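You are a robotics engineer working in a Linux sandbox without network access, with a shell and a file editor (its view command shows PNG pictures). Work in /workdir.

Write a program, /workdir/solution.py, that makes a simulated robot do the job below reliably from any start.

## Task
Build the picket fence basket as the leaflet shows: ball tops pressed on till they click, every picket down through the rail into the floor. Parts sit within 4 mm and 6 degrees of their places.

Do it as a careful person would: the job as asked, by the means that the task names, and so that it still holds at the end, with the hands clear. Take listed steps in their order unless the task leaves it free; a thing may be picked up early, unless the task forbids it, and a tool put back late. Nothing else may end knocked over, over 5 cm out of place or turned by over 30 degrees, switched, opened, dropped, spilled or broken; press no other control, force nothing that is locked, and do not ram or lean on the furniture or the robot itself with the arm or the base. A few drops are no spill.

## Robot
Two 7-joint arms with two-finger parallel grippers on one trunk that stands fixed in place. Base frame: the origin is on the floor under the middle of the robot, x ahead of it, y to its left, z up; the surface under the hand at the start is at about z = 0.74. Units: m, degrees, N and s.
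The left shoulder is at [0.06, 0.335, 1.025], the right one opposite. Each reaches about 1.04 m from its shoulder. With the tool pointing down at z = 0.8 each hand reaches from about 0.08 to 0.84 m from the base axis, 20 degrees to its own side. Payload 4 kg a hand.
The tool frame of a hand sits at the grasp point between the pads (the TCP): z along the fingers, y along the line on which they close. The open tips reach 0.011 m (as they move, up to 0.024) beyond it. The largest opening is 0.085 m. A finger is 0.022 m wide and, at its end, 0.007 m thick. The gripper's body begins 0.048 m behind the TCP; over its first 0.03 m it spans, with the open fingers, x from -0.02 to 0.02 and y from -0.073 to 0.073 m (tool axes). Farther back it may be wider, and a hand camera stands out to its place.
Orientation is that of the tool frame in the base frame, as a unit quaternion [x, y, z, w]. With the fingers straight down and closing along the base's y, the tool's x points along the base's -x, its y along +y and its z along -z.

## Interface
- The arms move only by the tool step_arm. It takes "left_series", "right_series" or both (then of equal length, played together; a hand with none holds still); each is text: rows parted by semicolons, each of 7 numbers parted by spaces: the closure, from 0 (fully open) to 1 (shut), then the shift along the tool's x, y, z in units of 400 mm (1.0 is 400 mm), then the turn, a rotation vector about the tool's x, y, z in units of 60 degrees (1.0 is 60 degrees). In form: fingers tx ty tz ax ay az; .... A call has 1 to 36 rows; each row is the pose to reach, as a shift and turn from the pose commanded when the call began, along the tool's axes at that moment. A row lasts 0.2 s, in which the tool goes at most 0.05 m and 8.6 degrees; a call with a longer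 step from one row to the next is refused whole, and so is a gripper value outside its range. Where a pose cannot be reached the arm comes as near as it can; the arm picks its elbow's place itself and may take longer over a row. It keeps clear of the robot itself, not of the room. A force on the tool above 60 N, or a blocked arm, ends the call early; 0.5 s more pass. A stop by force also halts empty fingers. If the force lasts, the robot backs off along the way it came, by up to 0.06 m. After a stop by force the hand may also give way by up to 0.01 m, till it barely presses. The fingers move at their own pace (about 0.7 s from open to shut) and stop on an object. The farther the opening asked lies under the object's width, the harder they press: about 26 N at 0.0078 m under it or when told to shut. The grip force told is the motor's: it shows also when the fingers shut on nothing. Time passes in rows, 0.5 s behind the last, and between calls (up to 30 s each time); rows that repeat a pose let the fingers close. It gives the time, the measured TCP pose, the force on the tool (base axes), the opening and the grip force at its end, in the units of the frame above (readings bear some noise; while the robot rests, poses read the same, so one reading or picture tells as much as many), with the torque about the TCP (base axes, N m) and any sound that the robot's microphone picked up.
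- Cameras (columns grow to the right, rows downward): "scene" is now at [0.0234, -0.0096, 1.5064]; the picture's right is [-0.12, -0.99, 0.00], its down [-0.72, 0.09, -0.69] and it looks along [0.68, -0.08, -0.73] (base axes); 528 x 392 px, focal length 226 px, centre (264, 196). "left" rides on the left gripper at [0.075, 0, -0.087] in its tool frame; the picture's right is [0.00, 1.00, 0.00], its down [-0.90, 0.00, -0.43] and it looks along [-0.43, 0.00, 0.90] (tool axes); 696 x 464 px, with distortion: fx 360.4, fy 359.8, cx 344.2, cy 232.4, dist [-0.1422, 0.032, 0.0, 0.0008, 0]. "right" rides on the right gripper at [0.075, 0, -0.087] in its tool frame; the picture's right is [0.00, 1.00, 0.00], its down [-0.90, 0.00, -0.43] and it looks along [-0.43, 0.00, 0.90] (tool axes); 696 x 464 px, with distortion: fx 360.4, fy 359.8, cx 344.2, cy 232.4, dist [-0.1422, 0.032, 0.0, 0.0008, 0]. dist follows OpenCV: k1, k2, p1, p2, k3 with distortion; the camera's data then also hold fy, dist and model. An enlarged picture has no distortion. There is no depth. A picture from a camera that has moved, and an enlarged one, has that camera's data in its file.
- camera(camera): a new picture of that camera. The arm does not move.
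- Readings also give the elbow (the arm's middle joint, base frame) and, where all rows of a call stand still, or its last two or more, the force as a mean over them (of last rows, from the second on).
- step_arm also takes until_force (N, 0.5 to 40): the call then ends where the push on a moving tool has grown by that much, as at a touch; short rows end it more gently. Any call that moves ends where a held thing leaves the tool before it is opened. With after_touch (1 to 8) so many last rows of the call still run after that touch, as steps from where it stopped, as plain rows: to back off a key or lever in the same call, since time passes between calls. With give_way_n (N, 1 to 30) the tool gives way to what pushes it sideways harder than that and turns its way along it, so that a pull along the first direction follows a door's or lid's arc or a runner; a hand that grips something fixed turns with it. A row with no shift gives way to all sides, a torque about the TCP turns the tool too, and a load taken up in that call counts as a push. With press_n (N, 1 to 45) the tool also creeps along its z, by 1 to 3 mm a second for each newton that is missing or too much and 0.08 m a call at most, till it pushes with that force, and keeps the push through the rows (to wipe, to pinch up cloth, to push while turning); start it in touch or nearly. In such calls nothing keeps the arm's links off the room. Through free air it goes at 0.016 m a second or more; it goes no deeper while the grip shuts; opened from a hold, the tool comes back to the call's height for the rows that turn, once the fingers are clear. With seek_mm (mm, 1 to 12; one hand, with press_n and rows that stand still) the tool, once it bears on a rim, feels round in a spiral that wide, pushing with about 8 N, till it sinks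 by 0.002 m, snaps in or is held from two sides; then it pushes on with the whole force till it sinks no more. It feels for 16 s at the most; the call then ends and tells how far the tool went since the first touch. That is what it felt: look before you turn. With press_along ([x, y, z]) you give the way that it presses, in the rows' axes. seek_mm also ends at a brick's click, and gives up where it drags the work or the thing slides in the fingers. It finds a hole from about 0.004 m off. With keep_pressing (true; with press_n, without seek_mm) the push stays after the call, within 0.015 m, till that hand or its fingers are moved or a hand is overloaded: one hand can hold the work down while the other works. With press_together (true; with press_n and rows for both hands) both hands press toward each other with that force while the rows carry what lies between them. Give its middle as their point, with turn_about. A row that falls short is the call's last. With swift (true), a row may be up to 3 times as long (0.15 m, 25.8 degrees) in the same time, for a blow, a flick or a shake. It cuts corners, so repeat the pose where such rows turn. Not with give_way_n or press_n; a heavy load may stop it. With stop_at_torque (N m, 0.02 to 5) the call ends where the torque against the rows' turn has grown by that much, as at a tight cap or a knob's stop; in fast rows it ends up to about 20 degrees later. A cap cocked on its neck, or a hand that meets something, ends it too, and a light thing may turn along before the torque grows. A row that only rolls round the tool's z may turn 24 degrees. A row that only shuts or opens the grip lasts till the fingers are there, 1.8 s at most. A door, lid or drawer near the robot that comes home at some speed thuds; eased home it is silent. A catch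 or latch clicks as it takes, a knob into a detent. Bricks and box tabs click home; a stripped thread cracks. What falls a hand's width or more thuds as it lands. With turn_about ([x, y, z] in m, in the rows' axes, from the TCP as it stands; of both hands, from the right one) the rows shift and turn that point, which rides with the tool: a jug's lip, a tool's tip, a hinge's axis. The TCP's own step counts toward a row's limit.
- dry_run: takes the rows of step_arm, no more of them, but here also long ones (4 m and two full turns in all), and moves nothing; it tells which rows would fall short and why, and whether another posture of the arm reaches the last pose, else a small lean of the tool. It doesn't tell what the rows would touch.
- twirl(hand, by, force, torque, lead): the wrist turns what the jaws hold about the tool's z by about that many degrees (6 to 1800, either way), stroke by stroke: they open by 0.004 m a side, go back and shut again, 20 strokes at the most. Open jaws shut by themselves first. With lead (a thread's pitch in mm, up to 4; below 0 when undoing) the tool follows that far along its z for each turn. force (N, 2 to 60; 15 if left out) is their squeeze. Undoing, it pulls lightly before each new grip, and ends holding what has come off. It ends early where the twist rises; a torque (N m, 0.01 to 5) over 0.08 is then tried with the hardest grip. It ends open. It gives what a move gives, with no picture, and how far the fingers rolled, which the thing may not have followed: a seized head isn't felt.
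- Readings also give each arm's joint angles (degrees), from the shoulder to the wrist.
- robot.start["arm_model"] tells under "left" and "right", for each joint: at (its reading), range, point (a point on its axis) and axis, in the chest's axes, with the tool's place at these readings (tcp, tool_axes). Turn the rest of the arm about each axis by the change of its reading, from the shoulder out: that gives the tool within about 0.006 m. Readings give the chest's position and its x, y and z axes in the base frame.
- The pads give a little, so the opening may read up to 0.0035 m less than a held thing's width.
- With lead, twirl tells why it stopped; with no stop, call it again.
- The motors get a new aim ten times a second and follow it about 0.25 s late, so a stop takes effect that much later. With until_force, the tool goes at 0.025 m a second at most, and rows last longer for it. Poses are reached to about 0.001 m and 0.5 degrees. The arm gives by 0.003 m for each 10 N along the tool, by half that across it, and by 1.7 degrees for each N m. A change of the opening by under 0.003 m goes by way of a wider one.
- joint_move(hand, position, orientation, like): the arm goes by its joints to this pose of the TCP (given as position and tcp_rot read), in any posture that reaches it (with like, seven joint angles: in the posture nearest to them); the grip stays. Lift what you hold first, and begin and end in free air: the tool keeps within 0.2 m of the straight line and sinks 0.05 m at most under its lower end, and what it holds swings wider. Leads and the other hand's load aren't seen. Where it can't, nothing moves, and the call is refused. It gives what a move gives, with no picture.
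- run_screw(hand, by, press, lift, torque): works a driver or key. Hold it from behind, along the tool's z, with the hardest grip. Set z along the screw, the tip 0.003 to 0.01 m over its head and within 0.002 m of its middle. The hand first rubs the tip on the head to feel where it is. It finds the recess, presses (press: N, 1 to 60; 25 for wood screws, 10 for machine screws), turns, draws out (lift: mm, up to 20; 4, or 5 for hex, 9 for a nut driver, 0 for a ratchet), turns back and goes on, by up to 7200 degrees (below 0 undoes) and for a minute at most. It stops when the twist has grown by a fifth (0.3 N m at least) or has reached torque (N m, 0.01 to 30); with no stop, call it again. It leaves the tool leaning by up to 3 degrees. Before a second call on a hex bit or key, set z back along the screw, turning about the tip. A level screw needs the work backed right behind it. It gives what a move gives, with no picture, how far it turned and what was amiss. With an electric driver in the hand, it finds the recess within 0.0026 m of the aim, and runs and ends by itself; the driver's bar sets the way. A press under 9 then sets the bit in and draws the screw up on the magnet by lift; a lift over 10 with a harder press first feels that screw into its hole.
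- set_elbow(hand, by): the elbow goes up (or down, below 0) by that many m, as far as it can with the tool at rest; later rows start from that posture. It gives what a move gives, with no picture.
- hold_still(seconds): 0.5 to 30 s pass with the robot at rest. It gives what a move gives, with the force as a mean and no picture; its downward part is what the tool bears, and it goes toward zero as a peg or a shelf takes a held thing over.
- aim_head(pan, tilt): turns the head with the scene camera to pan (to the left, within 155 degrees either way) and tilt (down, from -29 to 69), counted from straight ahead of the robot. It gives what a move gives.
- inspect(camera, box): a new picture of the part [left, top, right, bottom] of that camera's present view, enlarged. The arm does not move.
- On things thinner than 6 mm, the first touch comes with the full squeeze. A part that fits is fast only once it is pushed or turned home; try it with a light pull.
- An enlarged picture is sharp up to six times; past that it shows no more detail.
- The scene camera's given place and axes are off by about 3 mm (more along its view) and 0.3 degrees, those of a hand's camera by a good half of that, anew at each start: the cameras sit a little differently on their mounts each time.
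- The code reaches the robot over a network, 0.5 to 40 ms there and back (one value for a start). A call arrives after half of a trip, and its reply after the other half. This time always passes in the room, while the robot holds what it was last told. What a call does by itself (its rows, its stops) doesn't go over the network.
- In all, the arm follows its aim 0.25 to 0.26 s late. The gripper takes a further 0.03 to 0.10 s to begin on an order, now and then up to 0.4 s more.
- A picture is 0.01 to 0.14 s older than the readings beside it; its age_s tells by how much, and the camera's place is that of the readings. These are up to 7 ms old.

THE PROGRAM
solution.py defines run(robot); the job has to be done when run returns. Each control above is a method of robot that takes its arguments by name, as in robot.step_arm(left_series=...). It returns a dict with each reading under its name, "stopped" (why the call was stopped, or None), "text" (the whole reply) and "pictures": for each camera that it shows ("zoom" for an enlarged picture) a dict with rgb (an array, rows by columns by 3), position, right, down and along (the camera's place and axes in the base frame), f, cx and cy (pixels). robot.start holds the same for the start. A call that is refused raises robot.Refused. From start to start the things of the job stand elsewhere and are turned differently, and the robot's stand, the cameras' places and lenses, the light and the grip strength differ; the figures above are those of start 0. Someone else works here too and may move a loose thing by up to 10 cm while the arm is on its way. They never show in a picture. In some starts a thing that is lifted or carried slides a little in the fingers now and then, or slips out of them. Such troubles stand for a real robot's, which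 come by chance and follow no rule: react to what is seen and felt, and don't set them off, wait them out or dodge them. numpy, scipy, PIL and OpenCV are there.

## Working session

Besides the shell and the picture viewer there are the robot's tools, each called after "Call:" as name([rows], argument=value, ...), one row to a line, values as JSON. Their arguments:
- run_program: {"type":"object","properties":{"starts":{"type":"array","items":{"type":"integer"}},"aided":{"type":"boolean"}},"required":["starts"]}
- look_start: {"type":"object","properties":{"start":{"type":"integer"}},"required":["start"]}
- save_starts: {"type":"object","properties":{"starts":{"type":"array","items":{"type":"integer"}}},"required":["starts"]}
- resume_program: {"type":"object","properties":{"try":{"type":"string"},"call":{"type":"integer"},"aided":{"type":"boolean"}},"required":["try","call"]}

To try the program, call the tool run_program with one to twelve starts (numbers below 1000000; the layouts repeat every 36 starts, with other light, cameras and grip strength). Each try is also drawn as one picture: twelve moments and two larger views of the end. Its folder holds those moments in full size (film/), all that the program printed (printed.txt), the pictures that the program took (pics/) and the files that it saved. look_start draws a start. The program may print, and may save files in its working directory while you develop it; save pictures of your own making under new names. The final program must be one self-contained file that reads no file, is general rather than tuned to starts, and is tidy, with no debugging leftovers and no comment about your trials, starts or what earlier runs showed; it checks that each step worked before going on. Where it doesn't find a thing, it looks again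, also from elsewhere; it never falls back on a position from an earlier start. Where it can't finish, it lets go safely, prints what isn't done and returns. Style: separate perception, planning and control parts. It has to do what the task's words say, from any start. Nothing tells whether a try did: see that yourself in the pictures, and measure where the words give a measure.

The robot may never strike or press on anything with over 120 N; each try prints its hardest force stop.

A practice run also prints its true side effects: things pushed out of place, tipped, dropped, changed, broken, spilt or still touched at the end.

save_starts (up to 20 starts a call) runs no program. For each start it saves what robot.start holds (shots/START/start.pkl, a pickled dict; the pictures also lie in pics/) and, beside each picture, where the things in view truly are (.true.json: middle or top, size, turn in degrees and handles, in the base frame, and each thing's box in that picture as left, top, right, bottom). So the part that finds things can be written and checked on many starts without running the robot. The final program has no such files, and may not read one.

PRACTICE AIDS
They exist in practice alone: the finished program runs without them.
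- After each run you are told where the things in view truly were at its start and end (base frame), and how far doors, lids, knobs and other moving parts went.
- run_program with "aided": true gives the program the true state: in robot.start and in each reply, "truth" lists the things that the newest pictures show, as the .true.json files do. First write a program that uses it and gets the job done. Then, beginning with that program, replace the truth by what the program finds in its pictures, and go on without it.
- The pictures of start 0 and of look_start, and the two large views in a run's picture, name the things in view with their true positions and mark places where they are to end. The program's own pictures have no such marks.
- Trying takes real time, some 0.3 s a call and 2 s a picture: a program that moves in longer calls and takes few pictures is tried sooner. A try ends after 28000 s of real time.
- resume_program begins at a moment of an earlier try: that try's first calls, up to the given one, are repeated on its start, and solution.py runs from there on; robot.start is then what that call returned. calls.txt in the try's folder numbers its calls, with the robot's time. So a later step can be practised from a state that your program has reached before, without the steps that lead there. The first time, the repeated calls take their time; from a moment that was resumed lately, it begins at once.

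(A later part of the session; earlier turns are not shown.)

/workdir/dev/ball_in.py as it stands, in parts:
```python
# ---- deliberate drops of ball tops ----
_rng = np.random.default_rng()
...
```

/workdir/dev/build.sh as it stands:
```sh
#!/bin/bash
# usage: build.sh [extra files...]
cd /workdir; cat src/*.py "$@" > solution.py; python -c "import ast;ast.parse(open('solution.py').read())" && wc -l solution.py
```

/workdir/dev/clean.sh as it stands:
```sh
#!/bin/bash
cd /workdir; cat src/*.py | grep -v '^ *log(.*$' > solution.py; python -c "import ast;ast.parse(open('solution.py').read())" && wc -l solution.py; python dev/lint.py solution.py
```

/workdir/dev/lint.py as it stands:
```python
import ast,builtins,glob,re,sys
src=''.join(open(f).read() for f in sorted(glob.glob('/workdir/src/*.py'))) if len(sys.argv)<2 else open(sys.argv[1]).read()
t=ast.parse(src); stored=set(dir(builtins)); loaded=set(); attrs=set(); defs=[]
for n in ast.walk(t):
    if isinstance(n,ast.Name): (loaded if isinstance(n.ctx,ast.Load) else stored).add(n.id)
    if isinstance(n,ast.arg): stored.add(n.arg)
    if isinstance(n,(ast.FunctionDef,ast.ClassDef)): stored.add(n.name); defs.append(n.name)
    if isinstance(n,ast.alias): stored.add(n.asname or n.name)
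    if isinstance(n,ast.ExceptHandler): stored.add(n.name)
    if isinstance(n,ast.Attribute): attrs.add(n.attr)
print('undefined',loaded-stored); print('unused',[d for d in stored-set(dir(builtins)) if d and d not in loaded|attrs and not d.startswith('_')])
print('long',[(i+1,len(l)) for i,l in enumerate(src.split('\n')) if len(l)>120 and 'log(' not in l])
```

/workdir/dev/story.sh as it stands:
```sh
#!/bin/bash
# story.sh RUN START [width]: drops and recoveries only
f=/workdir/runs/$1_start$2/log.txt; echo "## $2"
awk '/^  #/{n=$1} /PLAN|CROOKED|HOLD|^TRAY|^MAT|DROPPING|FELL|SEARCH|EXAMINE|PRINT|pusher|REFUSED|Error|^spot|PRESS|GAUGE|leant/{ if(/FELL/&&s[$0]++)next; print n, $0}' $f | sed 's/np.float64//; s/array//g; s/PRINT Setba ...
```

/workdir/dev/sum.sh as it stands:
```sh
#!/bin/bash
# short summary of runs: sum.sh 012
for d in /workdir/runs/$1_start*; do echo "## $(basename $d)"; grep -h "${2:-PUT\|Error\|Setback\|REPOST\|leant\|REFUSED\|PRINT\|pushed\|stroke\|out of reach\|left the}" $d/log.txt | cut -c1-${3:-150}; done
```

```bash
cd /workdir; for s in 2 7 12 19 25 31; do dev/story.sh 024 $s 100 | grep -v "test drop\|TRAY \[-\?0\.[0-9]* -\?0" | sed 's/ball top //; s/spot \[[^]]*\]/spot/; s/; .*lean/ lean/'; done
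```

```text
## 2
#44 PLAN 21.8 right -> [-145. 0.] step 0 tilt 0 lean 0 0
#57 PLAN post 1.0 left -> [ 64. -88.] step 2 tilt 0 lean 0 0
#108 !! the rail slipped out of the fingers.
#111 TRAY [ 0. -0.1 0. ] -0.05
#118 FELL rail [ 21.4 249.5 -1.9] 0 -90.0 [0.766, 0.774]
#118 SEARCH rail [('0.78', 20, 249, -1, 0), ('0.78', 20, 249, -1, 180), ('0.78', 20, 249, -1, 0)]
#127 EXAMINE rail [ 20.9 249.9 -1.6] tilt 0.1 slant 0.00 share 0.85 paint 1.00
#127 PLAN rail 0.2 left -> [0. 0.] step 3 tilt 0 lean 0 0
#141 PLAN 0.5 left -> [ 64. -88.] step 4 tilt 0 lean 8 8
#148 DROPPING [-15.1 -11.4 124.8]
#170 FELL [-137.3 420.8 -16.9] 0 13.0 [0.74, 0.77]
#170 spot (([-15.3, -11.4, 19. ]), (0.0))
#170 PLAN 0.5 left -> [ 64. -88.] step 4 tilt 0 lean 0 0
#179 DROPPING [ 21.4 250.2 34.3]
#200 FELL [ 55.5 288.4 -8.9] 82 -28.0 [0.745, 0.782]
#200 spot (([ 54.3, 284.7, -8. ]), (81.6))
#200 PLAN 1.5 left -> [ 64. -88.] step 4 tilt 0 lean 0 0
#208 DROPPING [ 4.4 13. 124.6]
#228 spot (([ 4.9, 12.7, 19. ]), (0.0))
#228 PLAN 4.5 left -> [ 64. -88.] step 4 tilt 0 lean 0 0
#240 PLAN 15.8 left -> [64. 88.] step 4 tilt 0 lean 37 45
#247 !! the slipped out of the fingers.
#264 FELL [ 41.3 224.5 -8.9] 82 -24.0 [0.745, 0.782]
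#264 spot (([ 42.9, 228.4, -8. ]), (81.6))
#264 PLAN 11.5 left -> [64. 88.] step 4 tilt 0 lean 44 38
#275 PLAN 15.8 left -> [ 0. 250.] step 0 tilt 0 lean 15 15
#286 PLAN 0.3 left -> [-64. -88.] step 4 tilt 0 lean 0 0
#309 PRINT END []
#310 log('PRINT END', [str(p) for p in self.bench.open_places() if p.step < 5]); self.mover.park(); 
#310 RuntimeError: end
## 7
#51 PLAN 16.9 left -> [-155. -50.] step 0 tilt 82 lean 0 0
#76 FELL [-157.2 -51.5 -9.1] 83 148.0 [0.747, 0.779]
#76 spot (([-155.6, -49.2, -8. ]), (81.6))
#76 PLAN 15.6 right -> [-145. 85.] step 0 tilt 0 lean 37 45
#102 FELL [-145.1 85.5 -5.1] 0 -150.0 [0.752, 0.782]
#102 spot (([-145.1, 84.8, -1. ]), (0.0))
#102 PLAN post 0.0 left -> [ 64. -88.] step 2 tilt 0 lean 0 0
#176 DROPPING [ 28.6 17.6 138.1]
#184 MAT [-0.2 -0.1 0. ] 0.02 1.00
#198 spot (([28.4, 16.4, 19. ]), (0.0))
#198 PLAN 0.5 left -> [ 64. -88.] step 4 tilt 0 lean 8 8
#206 DROPPING [ 20.1 249.9 28.1]
#212 TRAY [ 0. -0. 0.] 0.00
#226 FELL [ 49.1 292.3 -9.1] 83 -57.0 [0.747, 0.779]
#226 spot (([ 47.1, 288.7, -8. ]), (81.6))
#226 PLAN 1.5 right -> [ 64. -88.] step 4 tilt 0 lean 8 8
#235 DROPPING [-19.3 31.5 124.9]
#257 spot (([-19.9, 31.3, 19. ]), (0.0))
#257 PLAN 2.8 left -> [ 64. -88.] step 4 tilt 0 lean 8 8
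#269 PLAN 18.9 left -> [-64. -88.] step 4 tilt 0 lean 23 23
#282 PLAN 30.3 PUSH right [-10.5 79.3 0. ] with pink lean 32 in [ 0. -0. -0.]
#293 pusher early -1.4 True
#307 TRAY [ 0. -0. 0.] 0.00
#319 spot (([-29.9, 101.2, 19. ]), (0.0))
#319 PLAN 31.2 left -> [-145. 45.] step 0 tilt 0 lean 22 60
#346 FELL [-146.1 45.5 -5.1] 0 30.0 [0.752, 0.782]
#346 spot (([-145.8, 44.8, -1. ]), (0.0))
#346 PLAN 0.5 left -> [64. 88.] step 4 tilt 0 lean 8 8
#357 PLAN 31.4 PUSH right [-2.6 9.7 0. ] with pink lean 32 in [ 5.2 -19.3 -0. ]
#370 pusher early -0.5 True
#397 FELL [ 63.9 88.3 104.9] 0 75.0 [0.862, 0.892]
#397 spot (([-30.6, 138.2, -8.5]), (149.0))
#397 PLAN 22.6 left -> [ 0. 250.] step 0 tilt 82 lean 22 45
#421 spot (([ -2.8, 257.8, -8. ]), (81.6))
#421 PLAN 14.5 left -> [-64. 88.] step 4 tilt 0 lean 37 45
#433 PRINT END []
#436 log('PRINT END', [str(p) for p in self.bench.open_places() if p.step < 5]); self.mover.park(); 
#436 RuntimeError: end
## 12
#52 PLAN 14.7 right -> [-145. -85.] step 0 tilt 0 lean 22 60
#78 spot (([-144.6, -85. , -1. ]), (0.0))
#78 PLAN post 1.0 left -> [ 64. -88.] step 2 tilt 0 lean 0 0
#145 DROPPING [ -4.2 -38.4 126.4]
#151 TRAY [ 0.4 -0.2 0. ] 0.11
#167 FELL [ -3.2 -38.4 14.7] 0 135.0 [0.772, 0.802]
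#167 spot (([ -3.3, -38.8, 19. ]), (0.0))
#167 PLAN 1.1 left -> [ 64. -88.] step 4 tilt 0 lean 8 8
#174 DROPPING [ 22.4 251.1 86.9]
#182 TRAY [ 0.4 -0.2 0. ] 0.09
#196 spot (([-31.6, 226.2, -8. ]), (81.6))
#196 PLAN 1.5 right -> [ 64. -88.] step 4 tilt 0 lean 8 8
#206 DROPPING [ 31.3 -31.8 138.9]
#212 TRAY [ 0.4 -0.1 0. ] 0.11
#226 spot (([ 31.8, -32.6, 19. ]), (0.0))
#226 PLAN 1.5 right -> [ 64. -88.] step 4 tilt 0 lean 8 8
#238 PLAN 17.2 left -> [64. 88.] step 4 tilt 0 lean 37 45
#250 PLAN 35.3 PUSH right [-5.3 39.6 0. ] with pink lean 15 in [ 0. -0. -0.]
#261 pusher early -0.4 True
#274 PRESS pink -0.6
#277 TRAY [ 0.4 -0.1 0. ] 0.11
#289 FELL [-8.2 -3.4 14.7] 0 143.0 [0.772, 0.802]
#289 spot (([-7.6, -4.3, 19. ]), (0.0))
#289 PLAN 2.6 left -> [-64. -88.] step 4 tilt 0 lean 0 0
#302 PLAN 39.7 PUSH right [60. 0.1 0. ] with pink lean 32 in [-0. -0. -0.]
#312 pusher early 0 False
#323 TRAY [ 0.4 -0.2 0. ] 0.11
#335 FELL [-64.3 -87.3 104.7] 0 128.0 [0.862, 0.892]
#335 spot (([115. , -32.5, -8.5]), (149.0))
#335 PLAN 26.9 PUSH right [-22.5 168.5 0. ] with pink lean 35 in [ 0. -0. -0.]
#346 pusher early 1.9 True
#371 TRAY [ 0.4 -0.1 0. ] 0.11
#383 spot (([ 99. , 129.2, -8. ]), (81.6))
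#383 PLAN 15.3 left -> [ 0. 250.] step 0 tilt 82 lean 15 15
#407 spot (([ 1.4, 248.7, -8. ]), (81.6))
#407 PLAN 12.6 left -> [-64. 88.] step 4 tilt 0 lean 37 45
#419 PRINT END []
#422 log('PRINT END', [str(p) for p in self.bench.open_places() if p.step < 5]); self.mover.park(); 
#422 RuntimeError: end
## 19
#91 !! the rail slipped out of the fingers.
#94 TRAY [ 0. -0. 0.] -0.02
#101 FELL rail [ 11.8 248.9 -1.9] 0 -90.0 [0.766, 0.774]
#101 SEARCH rail [('0.80', 12, 248, -1, 0), ('0.80', 12, 248, -1, 0), ('0.80', 11, 248, 0, 0)]
#110 EXAMINE rail [ 12.2 248.8 -1.7] tilt 0.0 slant -0.00 share 0.89 paint 1.00
#110 PLAN rail 0.1 left -> [0. 0.] step 3 tilt 0 lean 0 0
#125 PLAN 0.7 left -> [ 64. -88.] step 4 tilt 0 lean 0 0
#132 DROPPING [-23.7 25.5 139.2]
#138 TRAY [ 0. -0.1 0. ] -0.02
#154 FELL [-23.1 25.8 15.1] 0 169.0 [0.772, 0.802]
#154 spot (([-23.2, 26.2, 19. ]), (0.0))
#154 PLAN 0.8 left -> [ 64. -88.] step 4 tilt 0 lean 0 0
#165 DROPPING [ 19.6 251.1 35.2]
#172 TRAY [ 0. -0.1 0. ] -0.03
#186 spot (([ 54.3, 291.2, -8. ]), (81.6))
#186 PLAN 2.7 right -> [ 64. -88.] step 4 tilt 0 lean 8 8
#195 DROPPING [-30.7 -34. 138.6]
#201 TRAY [ 0. -0.1 0. ] -0.02
#220 spot (([-30.5, -34.3, 19. ]), (0.0))
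#220 PLAN 4.3 right -> [ 64. -88.] step 4 tilt 0 lean 0 0
#231 PLAN 22.3 left -> [-155. 50.] step 0 tilt 82 lean 0 0
#256 spot (([-153.3, 50.4, -8. ]), (81.6))
#256 PLAN 11.4 left -> [64. 88.] step 4 tilt 0 lean 44 38
#268 PLAN 30.8 PUSH right [-60.6 35. 0. ] with pink lean 35 in [ 0. -0. -0.]
#279 !! the pink slid in the fingers.
#282 TRAY [ 0. -0.1 0. ] -0.02
#282 PLAN 30.8 PUSH right [-60.6 35. 0. ] with pink lean 35 in [ 0. -0. -0.]
#291 pusher early -1.1 True
#302 TRAY [ 0. -0.1 0. ] -0.02
#314 FELL [-78.1 56.8 15.1] 0 173.0 [0.772, 0.802]
#314 spot (([-77.4, 56.7, 19. ]), (0.0))
#314 PLAN 23.0 left -> [-145. -45.] step 0 tilt 0 lean 60 60 way [-42.4 -42.4 3. 
#333 PLAN 1.0 left -> [-64. -88.] step 4 tilt 0 lean 8 8
#346 PLAN 39.1 PUSH right [11.5 27.7 0. ] with pink lean 0 in [-0. -0. -0.]
#358 pusher early 2.5 True
#369 TRAY [ 0. -0.1 0. ] -0.03
#381 FELL [-64. -88.2 105.1] 0 157.0 [0.862, 0.892]
#381 spot (([-21.2, -10.6, 19. ]), (0.0))
#381 PLAN 8.1 left -> [-64. 88.] step 4 tilt 0 lean 15 15
#394 PRINT END []
#395 log('PRINT END', [str(p) for p in self.bench.open_places() if p.step < 5]); self.mover.park(); 
#395 RuntimeError: end
## 25
#113 DROPPING [-18.9 -19.8 126.5]
#119 TRAY [1. 0.4 0. ] 0.35
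#121 MAT [-0.3 -0.1 0. ] 0.00 0.99
#137 FELL [-19.3 -20. 15. ] 0 -154.0 [0.772, 0.802]
#137 spot (([-18.6, -20.3, 19. ]), (0.0))
#137 PLAN 0.3 right -> [ 64. -88.] step 4 tilt 0 lean 0 0
#145 DROPPING [-131.2 -29.3 81.6]
#168 spot (([-190.8, -8.9, -8. ]), (81.6))
#168 PLAN 2.5 left -> [ 64. -88.] step 4 tilt 0 lean 8 8
#176 DROPPING [-31.2 -48.3 138.4]
#182 TRAY [ 0.1 -0. 0. ] -0.00
#196 spot (([-31.7, -48.6, 19. ]), (0.0))
#196 PLAN 3.3 right -> [ 64. -88.] step 4 tilt 0 lean 0 0
#208 PLAN 13.6 right -> [64. 88.] step 4 tilt 0 lean 37 45
#219 PLAN 32.8 PUSH right [-50. 0. 0.] with pink lean 22 in [ 0. -0. -0.]
#228 pusher early -1.0 True
#239 TRAY [ 0.1 -0. 0. ] -0.00
#251 spot (([-18.6, -20.2, 19. ]), (0.0))
#263 spot (([-74.5, -49.4, 19. ]), (0.0))
#263 PLAN 23.0 right -> [-145. 45.] step 0 tilt 0 lean 60 60 way [-42.4 42.4 3. ]
#281 PLAN 1.0 right -> [-64. -88.] step 4 tilt 0 lean 8 8
#291 !! the slipped out of the fingers.
#308 spot (([-195.1, -7.4, -8. ]), (81.6))
#308 PLAN 12.4 left -> [ 0. 250.] step 0 tilt 82 lean 0 0
#331 spot (([ -0.1, 252.8, -8. ]), (81.6))
#331 PLAN 11.8 left -> [-64. -88.] step 4 tilt 0 lean 44 38
#344 PLAN 27.7 PUSH right [ 5.2 19.3 0. ] with pink lean 16 in [-0. -0. -0.]
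#354 pusher early 0.7 True
#365 TRAY [ 0. -0. 0.] -0.01
#377 FELL [-15.3 -6. 15. ] 0 -163.0 [0.772, 0.802]
#377 spot (([-14.5, -6. , 19. ]), (0.0))
#377 PLAN 3.3 left -> [-64. 88.] step 4 tilt 0 lean 15 15
#389 PRINT END []
#390 log('PRINT END', [str(p) for p in self.bench.open_places() if p.step < 5]); self.mover.park(); 
#390 RuntimeError: end
## 31
#56 PLAN 24.0 PUSH right [ -25. -188.3 0. ] with pink lean 16 in [ 0. 0. -0.]
#66 pusher early -0.2 True
#92 spot (([ -18.2, -355.9, -1. ]), (0.0))
#92 PLAN 7.7 right -> [-145. 0.] step 0 tilt 0 lean 15 15
#103 PLAN 13.9 right -> [-145. 85.] step 0 tilt 0 lean 37 45
#126 FELL [-145.1 84. -5. ] 0 -179.0 [0.752, 0.782]
#126 spot (([-144.9, 83.9, -1. ]), (0.0))
#126 PLAN post 1.0 left -> [ 64. -88.] step 2 tilt 0 lean 15 15
#189 DROPPING [ 16.9 -33.5 124.6]
#210 spot (([ 17.3, -33.6, 19. ]), (0.0))
#210 PLAN 0.7 right -> [ 64. -88.] step 4 tilt 0 lean 0 0
#219 DROPPING [-131.2 -30.3 89. ]
#241 spot (([-165.4, -3.6, -8. ]), (81.6))
#241 PLAN 1.3 right -> [ 64. -88.] step 4 tilt 0 lean 8 8
#248 DROPPING [ 29.9 33.8 139.1]
#270 FELL [29.9 34.2 15. ] 0 126.0 [0.772, 0.802]
#270 spot (([30. , 33.4, 19. ]), (0.0))
#270 PLAN 6.6 left -> [ 64. -88.] step 4 tilt 0 lean 22 22
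#283 PLAN 13.3 left -> [ 0. 250.] step 0 tilt 82 lean 15 15
#306 spot (([ -0.2, 249.1, -8. ]), (81.6))
#306 PLAN 11.8 left -> [64. 88.] step 4 tilt 0 lean 37 45
#318 PLAN 29.6 PUSH right [ 0.1 80. 0. ] with pink lean 32 in [-0. -0. -0.]
#329 pusher early -1.3 True
#340 TRAY [ 0. -0.2 0. ] -0.03
#354 FELL [ 30.8 120.2 -9. ] 80 157.0 [0.745, 0.781]
#354 spot (([ 31.2, 123.1, -8. ]), (81.6))
#354 PLAN 12.2 left -> [-64. -88.] step 4 tilt 0 lean 44 38
#367 PLAN 34.6 PUSH right [-24.3 31.8 0. ] with pink lean 0 in [ 0. -0. -0.]
#377 pusher early 0.2 True
#391 TRAY [ 0. -0.2 0. ] -0.04
#403 FELL [-63.9 -87.9 105. ] 0 -8.0 [0.862, 0.892]
#403 spot (([-4.6, -5.1, 19. ]), (0.0))
#403 PLAN 4.3 right -> [-64. 88.] step 4 tilt 0 lean 0 0
#414 PRINT END []
#415 log('PRINT END', [str(p) for p in self.bench.open_places() if p.step < 5]); self.mover.park(); 
#415 RuntimeError: end
```

```bash
cd /workdir; rm -rf /tmp/src_024; cp -r src /tmp/src_024; dev/clean.sh; awk 'length>120{print FILENAME": "FNR}' solution.py; dev/build.sh dev/debug.py dev/collect.py; df -h /workdir | tail -1
```

```text
2754 solution.py
undefined set()
unused ['run']
long [(655, 122), (2253, 121)]
solution.py: 655
solution.py: 2253
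2869 solution.py
/dev/vda        252G  3.9G   78G   5% /
```

Call:
run_program(starts=[62,63,66,67,68,69,70,71,72,73,74,75], aided=true)

```text
start 62: the program ran to its end; ended at 870 s after 363 calls; force stops 1, the hardest at 70 N; side effects: none; picture: runs/025_start62/film.png
truly, at the start (base frame, m): fence rail middle [0.57, 0.18, 0.77], turned -90.0 degrees; fence post middle [0.41, 0.261, 0.813], turned -90.0 degrees; fence post middle [0.41, 0.207, 0.813], turned -90.0 degrees; fence post middle [0.41, 0.153, 0.813], turned -90.0 degrees; fence post middle [0.41, 0.099, 0.813], turned -90.0 degrees; fence picket middle [0.502, -0.295, 0.822], turned -90.0 degrees; heart picket middle [0.591, -0.295, 0.836], turned -90.0 degrees; fence picket middle [0.412, -0.24, 0.822], turned -90.0 degrees; fence picket middle [0.502, -0.24, 0.822], turned -90.0 degrees; fence picket middle [0.592, -0.24, 0.822], turned -90.0 degrees; fence picket middle [0.592, -0.405, 0.822], turned -90.0 degrees; fence picket middle [0.412, -0.35, 0.822], turned -90.0 degrees; fence picket middle [0.502, -0.35, 0.822], turned -90.0 degrees; fence picket middle [0.592, -0.35, 0.822], turned -90.0 degrees; fence picket middle [0.412, -0.295, 0.822], turned -90.0 degrees; ball top middle [0.354, 0.062, 0.767], turned 121.0 degrees
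truly, at the end (base frame, m): fence rail middle [0.55, -0.07, 0.858], turned -90.0 degrees; fence post middle [0.487, 0.018, 0.815], turned -105.0 degrees; fence post middle [0.614, 0.018, 0.815], turned -90.0 degrees; fence post middle [0.486, -0.157, 0.815], turned -105.0 degrees; fence post middle [0.614, -0.158, 0.815], turned -75.0 degrees; fence picket middle [0.486, -0.027, 0.826], turned -90.0 degrees; heart picket middle [0.486, -0.069, 0.84], turned -90.0 degrees; fence picket middle [0.614, -0.027, 0.826], turned -90.0 degrees; fence picket middle [0.614, -0.113, 0.826], turned -90.0 degrees; fence picket middle [0.528, -0.157, 0.826], turned 0.0 degrees; fence picket middle [0.486, -0.113, 0.826], turned -90.0 degrees; fence picket middle [0.529, 0.018, 0.826], turned 0.0 degrees; fence picket middle [0.572, 0.018, 0.826], turned 0.0 degrees; fence picket middle [0.57, -0.158, 0.826], turned 0.0 degrees; fence picket middle [0.614, -0.07, 0.826], turned -90.0 degrees; ball top middle [0.614, 0.018, 0.877], turned 151.0 degrees

start 63: the program ran to its end; ended at 855 s after 357 calls; force stops 0; side effects: none; picture: runs/025_start63/film.png
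truly, at the start (base frame, m): fence rail middle [0.47, 0.38, 0.77], turned -90.0 degrees; fence post middle [0.31, 0.461, 0.813], turned -90.0 degrees; fence post middle [0.31, 0.407, 0.813], turned -90.0 degrees; fence post middle [0.31, 0.353, 0.813], turned -90.0 degrees; fence post middle [0.31, 0.299, 0.813], turned -90.0 degrees; fence picket middle [0.402, -0.095, 0.822], turned -90.0 degrees; heart picket middle [0.491, -0.095, 0.836], turned -90.0 degrees; fence picket middle [0.312, -0.04, 0.822], turned -90.0 degrees; fence picket middle [0.402, -0.04, 0.822], turned -90.0 degrees; fence picket middle [0.492, -0.04, 0.822], turned -90.0 degrees; fence picket middle [0.492, -0.205, 0.822], turned -90.0 degrees; fence picket middle [0.312, -0.15, 0.822], turned -90.0 degrees; fence picket middle [0.402, -0.15, 0.822], turned -90.0 degrees; fence picket middle [0.492, -0.15, 0.822], turned -90.0 degrees; fence picket middle [0.312, -0.095, 0.822], turned -90.0 degrees; ball top middle [0.565, 0.007, 0.767], turned 116.0 degrees
truly, at the end (base frame, m): fence rail middle [0.45, 0.13, 0.858], turned -90.0 degrees; fence post middle [0.514, 0.042, 0.815], turned -150.0 degrees; fence post middle [0.514, 0.218, 0.815], turned -120.0 degrees; fence post middle [0.386, 0.218, 0.815], turned -87.0 degrees; fence post middle [0.386, 0.043, 0.815], turned -105.0 degrees; fence picket middle [0.386, 0.174, 0.826], turned -91.0 degrees; heart picket middle [0.386, 0.131, 0.84], turned -90.0 degrees; fence picket middle [0.514, 0.173, 0.826], turned -90.0 degrees; fence picket middle [0.514, 0.087, 0.826], turned -90.0 degrees; fence picket middle [0.471, 0.042, 0.826], turned 180.0 degrees; fence picket middle [0.386, 0.088, 0.826], turned -90.0 degrees; fence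 picket middle [0.43, 0.218, 0.826], turned 0.0 degrees; fence picket middle [0.471, 0.219, 0.826], turned 0.0 degrees; fence picket middle [0.429, 0.042, 0.826], turned 180.0 degrees; fence picket middle [0.514, 0.13, 0.826], turned -91.0 degrees; ball top middle [0.514, 0.218, 0.877], turned 132.0 degrees

start 66: the program ran to its end; ended at 975 s after 411 calls; force stops 0; side effects: none; picture: runs/025_start66/film.png
truly, at the start (base frame, m): fence rail middle [0.62, 0.33, 0.77], turned -90.0 degrees; fence post middle [0.46, 0.411, 0.813], turned -90.0 degrees; fence post middle [0.46, 0.357, 0.813], turned -90.0 degrees; fence post middle [0.46, 0.303, 0.813], turned -90.0 degrees; fence post middle [0.46, 0.249, 0.813], turned -90.0 degrees; fence picket middle [0.552, -0.145, 0.822], turned -90.0 degrees; heart picket middle [0.641, -0.145, 0.836], turned -90.0 degrees; fence picket middle [0.462, -0.09, 0.822], turned -90.0 degrees; fence picket middle [0.552, -0.09, 0.822], turned -90.0 degrees; fence picket middle [0.642, -0.09, 0.822], turned -90.0 degrees; fence picket middle [0.642, -0.255, 0.822], turned -90.0 degrees; fence picket middle [0.462, -0.2, 0.822], turned -90.0 degrees; fence picket middle [0.552, -0.2, 0.822], turned -90.0 degrees; fence picket middle [0.642, -0.2, 0.822], turned -90.0 degrees; fence picket middle [0.462, -0.145, 0.822], turned -90.0 degrees; ball top middle [0.415, 0.344, 0.767], turned -23.0 degrees
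truly, at the end (base frame, m): fence rail middle [0.6, 0.08, 0.858], turned -90.0 degrees; fence post middle [0.536, 0.168, 0.815], turned -120.0 degrees; fence post middle [0.536, -0.008, 0.815], turned -120.0 degrees; fence post middle [0.664, 0.168, 0.815], turned -90.0 degrees; fence post middle [0.664, -0.008, 0.815], turned -104.0 degrees; fence picket middle [0.664, 0.124, 0.826], turned -90.0 degrees; heart picket middle [0.535, 0.08, 0.84], turned -90.0 degrees; fence picket middle [0.536, 0.123, 0.826], turned -90.0 degrees; fence picket middle [0.664, 0.037, 0.826], turned -90.0 degrees; fence picket middle [0.579, -0.008, 0.826], turned -180.0 degrees; fence picket middle [0.536, 0.037, 0.826], turned -90.0 degrees; fence picket middle [0.664, 0.08, 0.826], turned -90.0 degrees; fence picket middle [0.621, 0.168, 0.826], turned 0.0 degrees; fence picket middle [0.621, -0.008, 0.826], turned -180.0 degrees; fence picket middle [0.579, 0.168, 0.826], turned -180.0 degrees; ball top middle [0.664, -0.008, 0.877], turned -22.0 degrees

start 67: the program ran to its end; ended at 898 s after 362 calls; force stops 0; side effects: none; picture: runs/025_start67/film.png
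truly, at the start (base frame, m): fence rail middle [0.57, 0.18, 0.77], turned -90.0 degrees; fence post middle [0.41, 0.261, 0.813], turned -90.0 degrees; fence post middle [0.41, 0.207, 0.813], turned -90.0 degrees; fence post middle [0.41, 0.153, 0.813], turned -90.0 degrees; fence post middle [0.41, 0.099, 0.813], turned -90.0 degrees; fence picket middle [0.502, -0.295, 0.822], turned -90.0 degrees; heart picket middle [0.591, -0.295, 0.836], turned -90.0 degrees; fence picket middle [0.412, -0.24, 0.822], turned -90.0 degrees; fence picket middle [0.502, -0.24, 0.822], turned -90.0 degrees; fence picket middle [0.592, -0.24, 0.822], turned -90.0 degrees; fence picket middle [0.592, -0.405, 0.822], turned -90.0 degrees; fence picket middle [0.412, -0.35, 0.822], turned -90.0 degrees; fence picket middle [0.502, -0.35, 0.822], turned -90.0 degrees; fence picket middle [0.592, -0.35, 0.822], turned -90.0 degrees; fence picket middle [0.412, -0.295, 0.822], turned -90.0 degrees; ball top middle [0.753, -0.123, 0.751], turned -117.0 degrees
truly, at the end (base frame, m): fence rail middle [0.55, -0.069, 0.858], turned -90.0 degrees; fence post middle [0.486, 0.019, 0.815], turned -105.0 degrees; fence post middle [0.614, 0.019, 0.815], turned -90.0 degrees; fence post middle [0.486, -0.157, 0.815], turned -105.0 degrees; fence post middle [0.614, -0.157, 0.815], turned -75.0 degrees; fence picket middle [0.486, -0.026, 0.826], turned -90.0 degrees; heart picket middle [0.486, -0.069, 0.84], turned -90.0 degrees; fence picket middle [0.614, -0.026, 0.826], turned -90.0 degrees; fence picket middle [0.614, -0.112, 0.826], turned -90.0 degrees; fence picket middle [0.529, -0.157, 0.826], turned 0.0 degrees; fence picket middle [0.486, -0.112, 0.826], turned -90.0 degrees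; fence picket middle [0.53, 0.019, 0.826], turned 0.0 degrees; fence picket middle [0.571, 0.019, 0.826], turned 0.0 degrees; fence picket middle [0.572, -0.157, 0.826], turned 0.0 degrees; fence picket middle [0.614, -0.069, 0.826], turned -90.0 degrees; ball top middle [0.486, -0.157, 0.877], turned 150.0 degrees

start 68: the program ran to its end; ended at 1019 s after 457 calls; force stops 0; side effects: none; picture: runs/025_start68/film.png
truly, at the start (base frame, m): fence rail middle [0.62, 0.33, 0.77], turned -90.0 degrees; fence post middle [0.46, 0.411, 0.813], turned -90.0 degrees; fence post middle [0.46, 0.357, 0.813], turned -90.0 degrees; fence post middle [0.46, 0.303, 0.813], turned -90.0 degrees; fence post middle [0.46, 0.249, 0.813], turned -90.0 degrees; fence picket middle [0.552, -0.145, 0.822], turned -90.0 degrees; heart picket middle [0.641, -0.145, 0.836], turned -90.0 degrees; fence picket middle [0.462, -0.09, 0.822], turned -90.0 degrees; fence picket middle [0.552, -0.09, 0.822], turned -90.0 degrees; fence picket middle [0.642, -0.09, 0.822], turned -90.0 degrees; fence picket middle [0.642, -0.255, 0.822], turned -90.0 degrees; fence picket middle [0.462, -0.2, 0.822], turned -90.0 degrees; fence picket middle [0.552, -0.2, 0.822], turned -90.0 degrees; fence picket middle [0.642, -0.2, 0.822], turned -90.0 degrees; fence picket middle [0.462, -0.145, 0.822], turned -90.0 degrees; ball top middle [0.382, 0.295, 0.755], turned -99.0 degrees
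truly, at the end (base frame, m): fence rail middle [0.6, 0.08, 0.858], turned -90.0 degrees; fence post middle [0.536, 0.168, 0.815], turned -120.0 degrees; fence post middle [0.536, -0.008, 0.815], turned -120.0 degrees; fence post middle [0.664, 0.168, 0.815], turned -90.0 degrees; fence post middle [0.664, -0.008, 0.815], turned -90.0 degrees; fence picket middle [0.664, 0.124, 0.826], turned -90.0 degrees; heart picket middle [0.536, 0.081, 0.84], turned -90.0 degrees; fence picket middle [0.536, 0.123, 0.826], turned -90.0 degrees; fence picket middle [0.664, 0.038, 0.826], turned -90.0 degrees; fence picket middle [0.579, -0.008, 0.826], turned 180.0 degrees; fence picket middle [0.536, 0.038, 0.826], turned -90.0 degrees; fence picket middle [0.664, 0.08, 0.826], turned -90.0 degrees; fence picket middle [0.621, 0.168, 0.826], turned 0.0 degrees; fence picket middle [0.621, -0.007, 0.826], turned 180.0 degrees; fence picket middle [0.579, 0.168, 0.826], turned -180.0 degrees; ball top middle [0.536, 0.168, 0.877], turned -100.0 degrees

start 69: the program ran to its end; ended at 810 s after 339 calls; force stops 0; side effects: none; picture: runs/025_start69/film.png
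truly, at the start (base frame, m): fence rail middle [0.52, 0.28, 0.77], turned -90.0 degrees; fence post middle [0.36, 0.361, 0.813], turned -90.0 degrees; fence post middle [0.36, 0.307, 0.813], turned -90.0 degrees; fence post middle [0.36, 0.253, 0.813], turned -90.0 degrees; fence post middle [0.36, 0.199, 0.813], turned -90.0 degrees; fence picket middle [0.452, -0.195, 0.822], turned -90.0 degrees; heart picket middle [0.541, -0.195, 0.836], turned -90.0 degrees; fence picket middle [0.362, -0.14, 0.822], turned -90.0 degrees; fence picket middle [0.452, -0.14, 0.822], turned -90.0 degrees; fence picket middle [0.542, -0.14, 0.822], turned -90.0 degrees; fence picket middle [0.542, -0.305, 0.822], turned -90.0 degrees; fence picket middle [0.362, -0.25, 0.822], turned -90.0 degrees; fence picket middle [0.452, -0.25, 0.822], turned -90.0 degrees; fence picket middle [0.542, -0.25, 0.822], turned -90.0 degrees; fence picket middle [0.362, -0.195, 0.822], turned -90.0 degrees; ball top middle [0.304, -0.044, 0.767], turned 39.0 degrees
truly, at the end (base frame, m): fence rail middle [0.5, 0.03, 0.858], turned -90.0 degrees; fence post middle [0.564, 0.118, 0.815], turned -105.0 degrees; fence post middle [0.436, -0.058, 0.815], turned -121.0 degrees; fence post middle [0.436, 0.118, 0.815], turned -105.0 degrees; fence post middle [0.564, -0.058, 0.815], turned -90.0 degrees; fence picket middle [0.436, 0.073, 0.826], turned -90.0 degrees; heart picket middle [0.436, 0.03, 0.84], turned -90.0 degrees; fence picket middle [0.564, 0.073, 0.826], turned -90.0 degrees; fence picket middle [0.564, -0.014, 0.826], turned -90.0 degrees; fence picket middle [0.479, -0.058, 0.826], turned -180.0 degrees; fence picket middle [0.436, -0.013, 0.826], turned -90.0 degrees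; fence picket middle [0.564, 0.03, 0.826], turned -90.0 degrees; fence picket middle [0.479, 0.118, 0.826], turned 0.0 degrees; fence picket middle [0.521, -0.059, 0.826], turned 0.0 degrees; fence picket middle [0.521, 0.118, 0.826], turned 180.0 degrees; ball top middle [0.564, 0.118, 0.877], turned 82.0 degrees

start 70: the program ran to its end; ended at 693 s after 295 calls; force stops 0; side effects: none; picture: runs/025_start70/film.png
truly, at the start (base frame, m): fence rail middle [0.47, 0.28, 0.77], turned -90.0 degrees; fence post middle [0.31, 0.361, 0.813], turned -90.0 degrees; fence post middle [0.31, 0.307, 0.813], turned -90.0 degrees; fence post middle [0.31, 0.253, 0.813], turned -90.0 degrees; fence post middle [0.31, 0.199, 0.813], turned -90.0 degrees; fence picket middle [0.402, -0.195, 0.822], turned -90.0 degrees; heart picket middle [0.491, -0.195, 0.836], turned -90.0 degrees; fence picket middle [0.312, -0.14, 0.822], turned -90.0 degrees; fence picket middle [0.402, -0.14, 0.822], turned -90.0 degrees; fence picket middle [0.492, -0.14, 0.822], turned -90.0 degrees; fence picket middle [0.492, -0.305, 0.822], turned -90.0 degrees; fence picket middle [0.312, -0.25, 0.822], turned -90.0 degrees; fence picket middle [0.402, -0.25, 0.822], turned -90.0 degrees; fence picket middle [0.492, -0.25, 0.822], turned -90.0 degrees; fence picket middle [0.312, -0.195, 0.822], turned -90.0 degrees; ball top middle [0.261, 0.119, 0.767], turned -66.0 degrees
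truly, at the end (base frame, m): fence rail middle [0.449, 0.03, 0.858], turned -90.0 degrees; fence post middle [0.386, 0.118, 0.815], turned -120.0 degrees; fence post middle [0.386, -0.058, 0.815], turned -121.0 degrees; fence post middle [0.514, 0.118, 0.815], turned -75.0 degrees; fence post middle [0.514, -0.058, 0.815], turned -90.0 degrees; fence picket middle [0.513, -0.014, 0.826], turned -90.0 degrees; heart picket middle [0.385, 0.03, 0.84], turned -90.0 degrees; fence picket middle [0.385, 0.073, 0.826], turned -90.0 degrees; fence picket middle [0.513, 0.072, 0.826], turned -90.0 degrees; fence picket middle [0.428, -0.058, 0.826], turned -180.0 degrees; fence picket middle [0.386, -0.013, 0.826], turned -90.0 degrees; fence picket middle [0.428, 0.118, 0.826], turned -180.0 degrees; fence picket middle [0.514, 0.029, 0.826], turned -90.0 degrees; fence picket middle [0.47, -0.058, 0.826], turned 0.0 degrees; fence picket middle [0.47, 0.118, 0.826], turned 180.0 degrees; ball top middle [0.514, -0.058, 0.877], turned -23.0 degrees

start 71: the program ran to its end; ended at 708 s after 302 calls; force stops 0; side effects: none; picture: runs/025_start71/film.png
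truly, at the start (base frame, m): fence rail middle [0.52, 0.33, 0.77], turned -90.0 degrees; fence post middle [0.36, 0.411, 0.813], turned -90.0 degrees; fence post middle [0.36, 0.357, 0.813], turned -90.0 degrees; fence post middle [0.36, 0.303, 0.813], turned -90.0 degrees; fence post middle [0.36, 0.249, 0.813], turned -90.0 degrees; fence picket middle [0.452, -0.145, 0.822], turned -90.0 degrees; heart picket middle [0.541, -0.145, 0.836], turned -90.0 degrees; fence picket middle [0.362, -0.09, 0.822], turned -90.0 degrees; fence picket middle [0.452, -0.09, 0.822], turned -90.0 degrees; fence picket middle [0.542, -0.09, 0.822], turned -90.0 degrees; fence picket middle [0.542, -0.255, 0.822], turned -90.0 degrees; fence picket middle [0.362, -0.2, 0.822], turned -90.0 degrees; fence picket middle [0.452, -0.2, 0.822], turned -90.0 degrees; fence picket middle [0.542, -0.2, 0.822], turned -90.0 degrees; fence picket middle [0.362, -0.145, 0.822], turned -90.0 degrees; ball top middle [0.325, 0.062, 0.767], turned 40.0 degrees
truly, at the end (base frame, m): fence rail middle [0.5, 0.08, 0.858], turned -90.0 degrees; fence post middle [0.437, 0.168, 0.815], turned -120.0 degrees; fence post middle [0.565, 0.169, 0.815], turned -105.0 degrees; fence post middle [0.565, -0.008, 0.815], turned -101.0 degrees; fence post middle [0.437, -0.008, 0.815], turned -105.0 degrees; fence picket middle [0.436, 0.123, 0.826], turned -90.0 degrees; heart picket middle [0.437, 0.08, 0.84], turned -90.0 degrees; fence picket middle [0.565, 0.124, 0.826], turned -90.0 degrees; fence picket middle [0.565, 0.037, 0.826], turned -90.0 degrees; fence picket middle [0.522, -0.008, 0.826], turned -179.0 degrees; fence picket middle [0.437, 0.037, 0.826], turned -90.0 degrees; fence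 picket middle [0.48, 0.168, 0.826], turned -180.0 degrees; fence picket middle [0.565, 0.081, 0.826], turned -90.0 degrees; fence picket middle [0.48, -0.008, 0.826], turned 0.0 degrees; fence picket middle [0.522, 0.168, 0.826], turned -180.0 degrees; ball top middle [0.565, -0.008, 0.877], turned 72.0 degrees

start 72: the program ran to its end; ended at 830 s after 340 calls; force stops 0; side effects: none; picture: runs/025_start72/film.png
truly, at the start (base frame, m): fence rail middle [0.62, 0.23, 0.77], turned -90.0 degrees; fence post middle [0.46, 0.311, 0.813], turned -90.0 degrees; fence post middle [0.46, 0.257, 0.813], turned -90.0 degrees; fence post middle [0.46, 0.203, 0.813], turned -90.0 degrees; fence post middle [0.46, 0.149, 0.813], turned -90.0 degrees; fence picket middle [0.552, -0.245, 0.822], turned -90.0 degrees; heart picket middle [0.641, -0.245, 0.836], turned -90.0 degrees; fence picket middle [0.462, -0.19, 0.822], turned -90.0 degrees; fence picket middle [0.552, -0.19, 0.822], turned -90.0 degrees; fence picket middle [0.642, -0.19, 0.822], turned -90.0 degrees; fence picket middle [0.642, -0.355, 0.822], turned -90.0 degrees; fence picket middle [0.462, -0.3, 0.822], turned -90.0 degrees; fence picket middle [0.552, -0.3, 0.822], turned -90.0 degrees; fence picket middle [0.642, -0.3, 0.822], turned -90.0 degrees; fence picket middle [0.462, -0.245, 0.822], turned -90.0 degrees; ball top middle [0.59, -0.226, 0.767], turned 97.0 degrees
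truly, at the end (base frame, m): fence rail middle [0.599, -0.02, 0.858], turned -90.0 degrees; fence post middle [0.664, -0.108, 0.815], turned -96.0 degrees; fence post middle [0.664, 0.068, 0.815], turned -90.0 degrees; fence post middle [0.536, -0.108, 0.815], turned -106.0 degrees; fence post middle [0.536, 0.068, 0.815], turned -90.0 degrees; fence picket middle [0.536, 0.023, 0.826], turned -90.0 degrees; heart picket middle [0.535, -0.02, 0.84], turned -90.0 degrees; fence picket middle [0.664, -0.063, 0.826], turned -90.0 degrees; fence picket middle [0.664, 0.023, 0.826], turned -90.0 degrees; fence picket middle [0.579, -0.108, 0.826], turned 0.0 degrees; fence picket middle [0.536, -0.063, 0.826], turned -90.0 degrees; fence picket middle [0.664, -0.02, 0.826], turned -90.0 degrees; fence picket middle [0.579, 0.068, 0.826], turned 0.0 degrees; fence picket middle [0.621, -0.108, 0.826], turned 0.0 degrees; fence picket middle [0.621, 0.068, 0.826], turned 180.0 degrees; ball top middle [0.536, -0.108, 0.877], turned 143.0 degrees

start 73: the program ran to its end; ended at 755 s after 314 calls; force stops 0; side effects: none; picture: runs/025_start73/film.png
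truly, at the start (base frame, m): fence rail middle [0.57, 0.33, 0.77], turned -90.0 degrees; fence post middle [0.41, 0.411, 0.813], turned -90.0 degrees; fence post middle [0.41, 0.357, 0.813], turned -90.0 degrees; fence post middle [0.41, 0.303, 0.813], turned -90.0 degrees; fence post middle [0.41, 0.249, 0.813], turned -90.0 degrees; fence picket middle [0.502, -0.145, 0.822], turned -90.0 degrees; heart picket middle [0.591, -0.145, 0.836], turned -90.0 degrees; fence picket middle [0.412, -0.09, 0.822], turned -90.0 degrees; fence picket middle [0.502, -0.09, 0.822], turned -90.0 degrees; fence picket middle [0.592, -0.09, 0.822], turned -90.0 degrees; fence picket middle [0.592, -0.255, 0.822], turned -90.0 degrees; fence picket middle [0.412, -0.2, 0.822], turned -90.0 degrees; fence picket middle [0.502, -0.2, 0.822], turned -90.0 degrees; fence picket middle [0.592, -0.2, 0.822], turned -90.0 degrees; fence picket middle [0.412, -0.145, 0.822], turned -90.0 degrees; ball top middle [0.374, 0.137, 0.767], turned 121.0 degrees
truly, at the end (base frame, m): fence rail middle [0.55, 0.08, 0.858], turned -90.0 degrees; fence post middle [0.614, -0.007, 0.815], turned -120.0 degrees; fence post middle [0.486, 0.168, 0.815], turned -105.0 degrees; fence post middle [0.614, 0.169, 0.815], turned -90.0 degrees; fence post middle [0.486, -0.008, 0.815], turned -106.0 degrees; fence picket middle [0.486, 0.123, 0.826], turned -90.0 degrees; heart picket middle [0.485, 0.08, 0.84], turned -90.0 degrees; fence picket middle [0.614, 0.037, 0.826], turned -90.0 degrees; fence picket middle [0.613, 0.124, 0.826], turned -90.0 degrees; fence picket middle [0.571, -0.008, 0.826], turned -180.0 degrees; fence picket middle [0.486, 0.037, 0.826], turned -90.0 degrees; fence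 picket middle [0.614, 0.08, 0.826], turned -90.0 degrees; fence picket middle [0.528, 0.168, 0.826], turned 0.0 degrees; fence picket middle [0.529, -0.008, 0.826], turned 0.0 degrees; fence picket middle [0.571, 0.168, 0.826], turned -180.0 degrees; ball top middle [0.614, 0.169, 0.877], turned 150.0 degrees

start 74: the program ran to its end; ended at 793 s after 319 calls; force stops 0; side effects: none; picture: runs/025_start74/film.png
truly, at the start (base frame, m): fence rail middle [0.52, 0.28, 0.77], turned -90.0 degrees; fence post middle [0.36, 0.361, 0.813], turned -90.0 degrees; fence post middle [0.36, 0.307, 0.813], turned -90.0 degrees; fence post middle [0.36, 0.253, 0.813], turned -90.0 degrees; fence post middle [0.36, 0.199, 0.813], turned -90.0 degrees; fence picket middle [0.452, -0.195, 0.822], turned -90.0 degrees; heart picket middle [0.541, -0.195, 0.836], turned -90.0 degrees; fence picket middle [0.362, -0.14, 0.822], turned -90.0 degrees; fence picket middle [0.452, -0.14, 0.822], turned -90.0 degrees; fence picket middle [0.542, -0.14, 0.822], turned -90.0 degrees; fence picket middle [0.542, -0.305, 0.822], turned -90.0 degrees; fence picket middle [0.362, -0.25, 0.822], turned -90.0 degrees; fence picket middle [0.452, -0.25, 0.822], turned -90.0 degrees; fence picket middle [0.542, -0.25, 0.822], turned -90.0 degrees; fence picket middle [0.362, -0.195, 0.822], turned -90.0 degrees; ball top middle [0.362, 0.451, 0.755], turned 12.0 degrees
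truly, at the end (base frame, m): fence rail middle [0.5, 0.03, 0.858], turned -90.0 degrees; fence post middle [0.564, 0.118, 0.815], turned -105.0 degrees; fence post middle [0.437, -0.058, 0.815], turned -120.0 degrees; fence post middle [0.436, 0.118, 0.815], turned -105.0 degrees; fence post middle [0.565, -0.058, 0.815], turned -90.0 degrees; fence picket middle [0.436, 0.072, 0.826], turned -90.0 degrees; heart picket middle [0.436, 0.03, 0.84], turned -90.0 degrees; fence picket middle [0.564, 0.074, 0.826], turned -90.0 degrees; fence picket middle [0.564, -0.013, 0.826], turned -90.0 degrees; fence picket middle [0.479, -0.058, 0.826], turned -180.0 degrees; fence picket middle [0.436, -0.013, 0.826], turned -90.0 degrees; fence picket middle [0.564, 0.03, 0.826], turned -90.0 degrees; fence picket middle [0.479, 0.118, 0.826], turned 0.0 degrees; fence picket middle [0.521, -0.058, 0.826], turned 0.0 degrees; fence picket middle [0.521, 0.118, 0.826], turned -180.0 degrees; ball top middle [0.565, -0.058, 0.877], turned -18.0 degrees

start 75: the program ran to its end; ended at 820 s after 341 calls; force stops 0; side effects: none; picture: runs/025_start75/film.png
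truly, at the start (base frame, m): fence rail middle [0.57, 0.28, 0.77], turned -90.0 degrees; fence post middle [0.41, 0.361, 0.813], turned -90.0 degrees; fence post middle [0.41, 0.307, 0.813], turned -90.0 degrees; fence post middle [0.41, 0.253, 0.813], turned -90.0 degrees; fence post middle [0.41, 0.199, 0.813], turned -90.0 degrees; fence picket middle [0.502, -0.195, 0.822], turned -90.0 degrees; heart picket middle [0.591, -0.195, 0.836], turned -90.0 degrees; fence picket middle [0.412, -0.14, 0.822], turned -90.0 degrees; fence picket middle [0.502, -0.14, 0.822], turned -90.0 degrees; fence picket middle [0.592, -0.14, 0.822], turned -90.0 degrees; fence picket middle [0.592, -0.305, 0.822], turned -90.0 degrees; fence picket middle [0.412, -0.25, 0.822], turned -90.0 degrees; fence picket middle [0.502, -0.25, 0.822], turned -90.0 degrees; fence picket middle [0.592, -0.25, 0.822], turned -90.0 degrees; fence picket middle [0.412, -0.195, 0.822], turned -90.0 degrees; ball top middle [0.332, 0.401, 0.755], turned -2.0 degrees
truly, at the end (base frame, m): fence rail middle [0.549, 0.03, 0.858], turned -90.0 degrees; fence post middle [0.613, 0.118, 0.815], turned -104.0 degrees; fence post middle [0.486, -0.058, 0.815], turned -120.0 degrees; fence post middle [0.614, -0.058, 0.815], turned -104.0 degrees; fence post middle [0.485, 0.118, 0.815], turned -90.0 degrees; fence picket middle [0.486, 0.073, 0.826], turned -90.0 degrees; heart picket middle [0.485, 0.03, 0.84], turned -90.0 degrees; fence picket middle [0.614, -0.013, 0.826], turned -90.0 degrees; fence picket middle [0.614, 0.073, 0.826], turned -90.0 degrees; fence picket middle [0.529, -0.058, 0.826], turned -180.0 degrees; fence picket middle [0.486, -0.013, 0.826], turned -90.0 degrees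; fence picket middle [0.528, 0.118, 0.826], turned -180.0 degrees; fence picket middle [0.614, 0.03, 0.826], turned -90.0 degrees; fence picket middle [0.571, -0.058, 0.826], turned 0.0 degrees; fence picket middle [0.57, 0.119, 0.826], turned -180.0 degrees; ball top middle [0.613, 0.118, 0.877], turned 0.0 degrees
```

```bash
cd /workdir; dev/sum.sh 025 "PRINT\|Error\|REFUSED\|leant\|PUSH\|HANDOVER \[\|REVIEW\|PRESS" 90 | tr '\n' ' ' | sed 's/## /\n/g; s/PRINT Setback: //g'; echo; dev/story.sh 025 62; grep -n "force on the tool\|stopped" runs/025_start62/log.txt | grep -v TOUCH | cut -c1-300
```

```text
025_start62 PLAN ball top 20.6 PUSH right [ -0.1 -80.    0. ] with pink picket lean 16 in [ 0.  0. -0. the white picket slipped out of the fingers. an arm was stopped on its way. 
025_start63 the white picket slipped out of the fingers. 
025_start66 the fingers missed the ball top. PLAN ball top 23.4 PUSH right [  0.1 -90.    0. ] with pink picket lean 16 in [-0.  0. -0. the pink picket slipped out of the fingers. the pink picket slid in the fingers. the pink picket slid in the fingers. 
025_start67 PLAN ball top 24.0 PUSH right [ -24.8 -188.4    0. ] with pink picket lean 16 in [ 0.  0.  
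025_start68 the pink picket slid in the fingers. the pink picket slid in the fingers. the pink picket slid in the fingers. the pink picket slid in the fingers. the pink picket slid in the fingers. the pink picket slid in the fingers. the pink picket slid in the fingers. the pink picket slid in the fingers. 
025_start69 PLAN ball top 26.3 PUSH right [ 3.9 29.7  0. ] with pink picket lean 16 in [-0. -0. -0.] the white picket slid in the fingers. 
025_start70 
025_start71 PRESS post -0.0 
025_start72 PLAN ball top 24.0 PUSH right [   0. -160.    0.] with pink picket lean 16 in [-0.  0. -0. PRESS post 0.3 
025_start73 PLAN ball top 23.8 PUSH right [-9.1 69.4  0. ] with pink picket lean 16 in [ 0. -0. -0.] 
025_start74 PLAN ball top 20.1 PUSH right [  0. -60.   0.] with pink picket lean 16 in [-0.  0. -0.] 
025_start75 
## 62
#48 PLAN ball top 20.6 PUSH right [ -0.1 -80. 0. ] with pink lean 16 in [ 0. 0. -0.]
#59 pusher early -1.0 True
#70 TRAY [0. 0. 0.] 0.07
#83 FELL ball top [-195.8 131.5 -4.8] 0 121.0 [0.752, 0.782]
#83 spot [ -88.5 -348.2 -1. ] (([ -87.4, -342.2, -1. ]), (0.0))
#83 PLAN post 2.0 left -> [ 64. -88.] step 2 tilt 0; 0.4+0.4 lean 15 15
#197 !! the white slipped out of the fingers.
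#199 !! an arm was stopped on its way.
#202 TRAY [-0.1 -0.4 0. ] -0.04
#210 FELL white [ -52.2 -280.3 50.2] 3 -90.0 [0.752, 0.892]
#210 SEARCH white [('0.38', -53, -280, 48, 3), ('0.38', -52, -280, 48, 4), ('0.38', -52, -280, 48, 4)]
#219 EXAMINE white [ -52.8 -280.6 48. ] tilt 3.4 slant 0.00 share 0.91 paint 0.96
#219 PLAN white 2.1 right -> [21. 88.] step 5 tilt 0; 0.3+1.3 lean 8 8
#242 TRAY [ 0.1 -0.1 0. ] -0.07
#242 PLAN white 2.7 right -> [-21. 88.] step 5 tilt 0; 0.0+1.2 lean 0 0
310:  #197 495s/788s r s1 [ 499.  -347.7  917.8] F [0.9, 0.3, 0.2] T [0.01, -0.01, 0.03] w0.0 q [  -6   26  -13   99   15   57 -104]  stopped in row 1 (right hand): the held thing left the tool; the commanded pose is now the measured one
313:  #199 499s/795s r s22 [ 502.9 -367.3  911.2] F [1.1, -2.8, -5.8] T [0.22, 0.08, 0.01] w0.0 q [-14  26 -18 101  16  53 -76]  stops so far: 1, the hardest at 70 N | stopped in row 6 (right hand): the force on the tool passed its limit at 70 N (the readings are from after the stop); the commanded 
314:PRINT Setback: an arm was stopped on its way.
```

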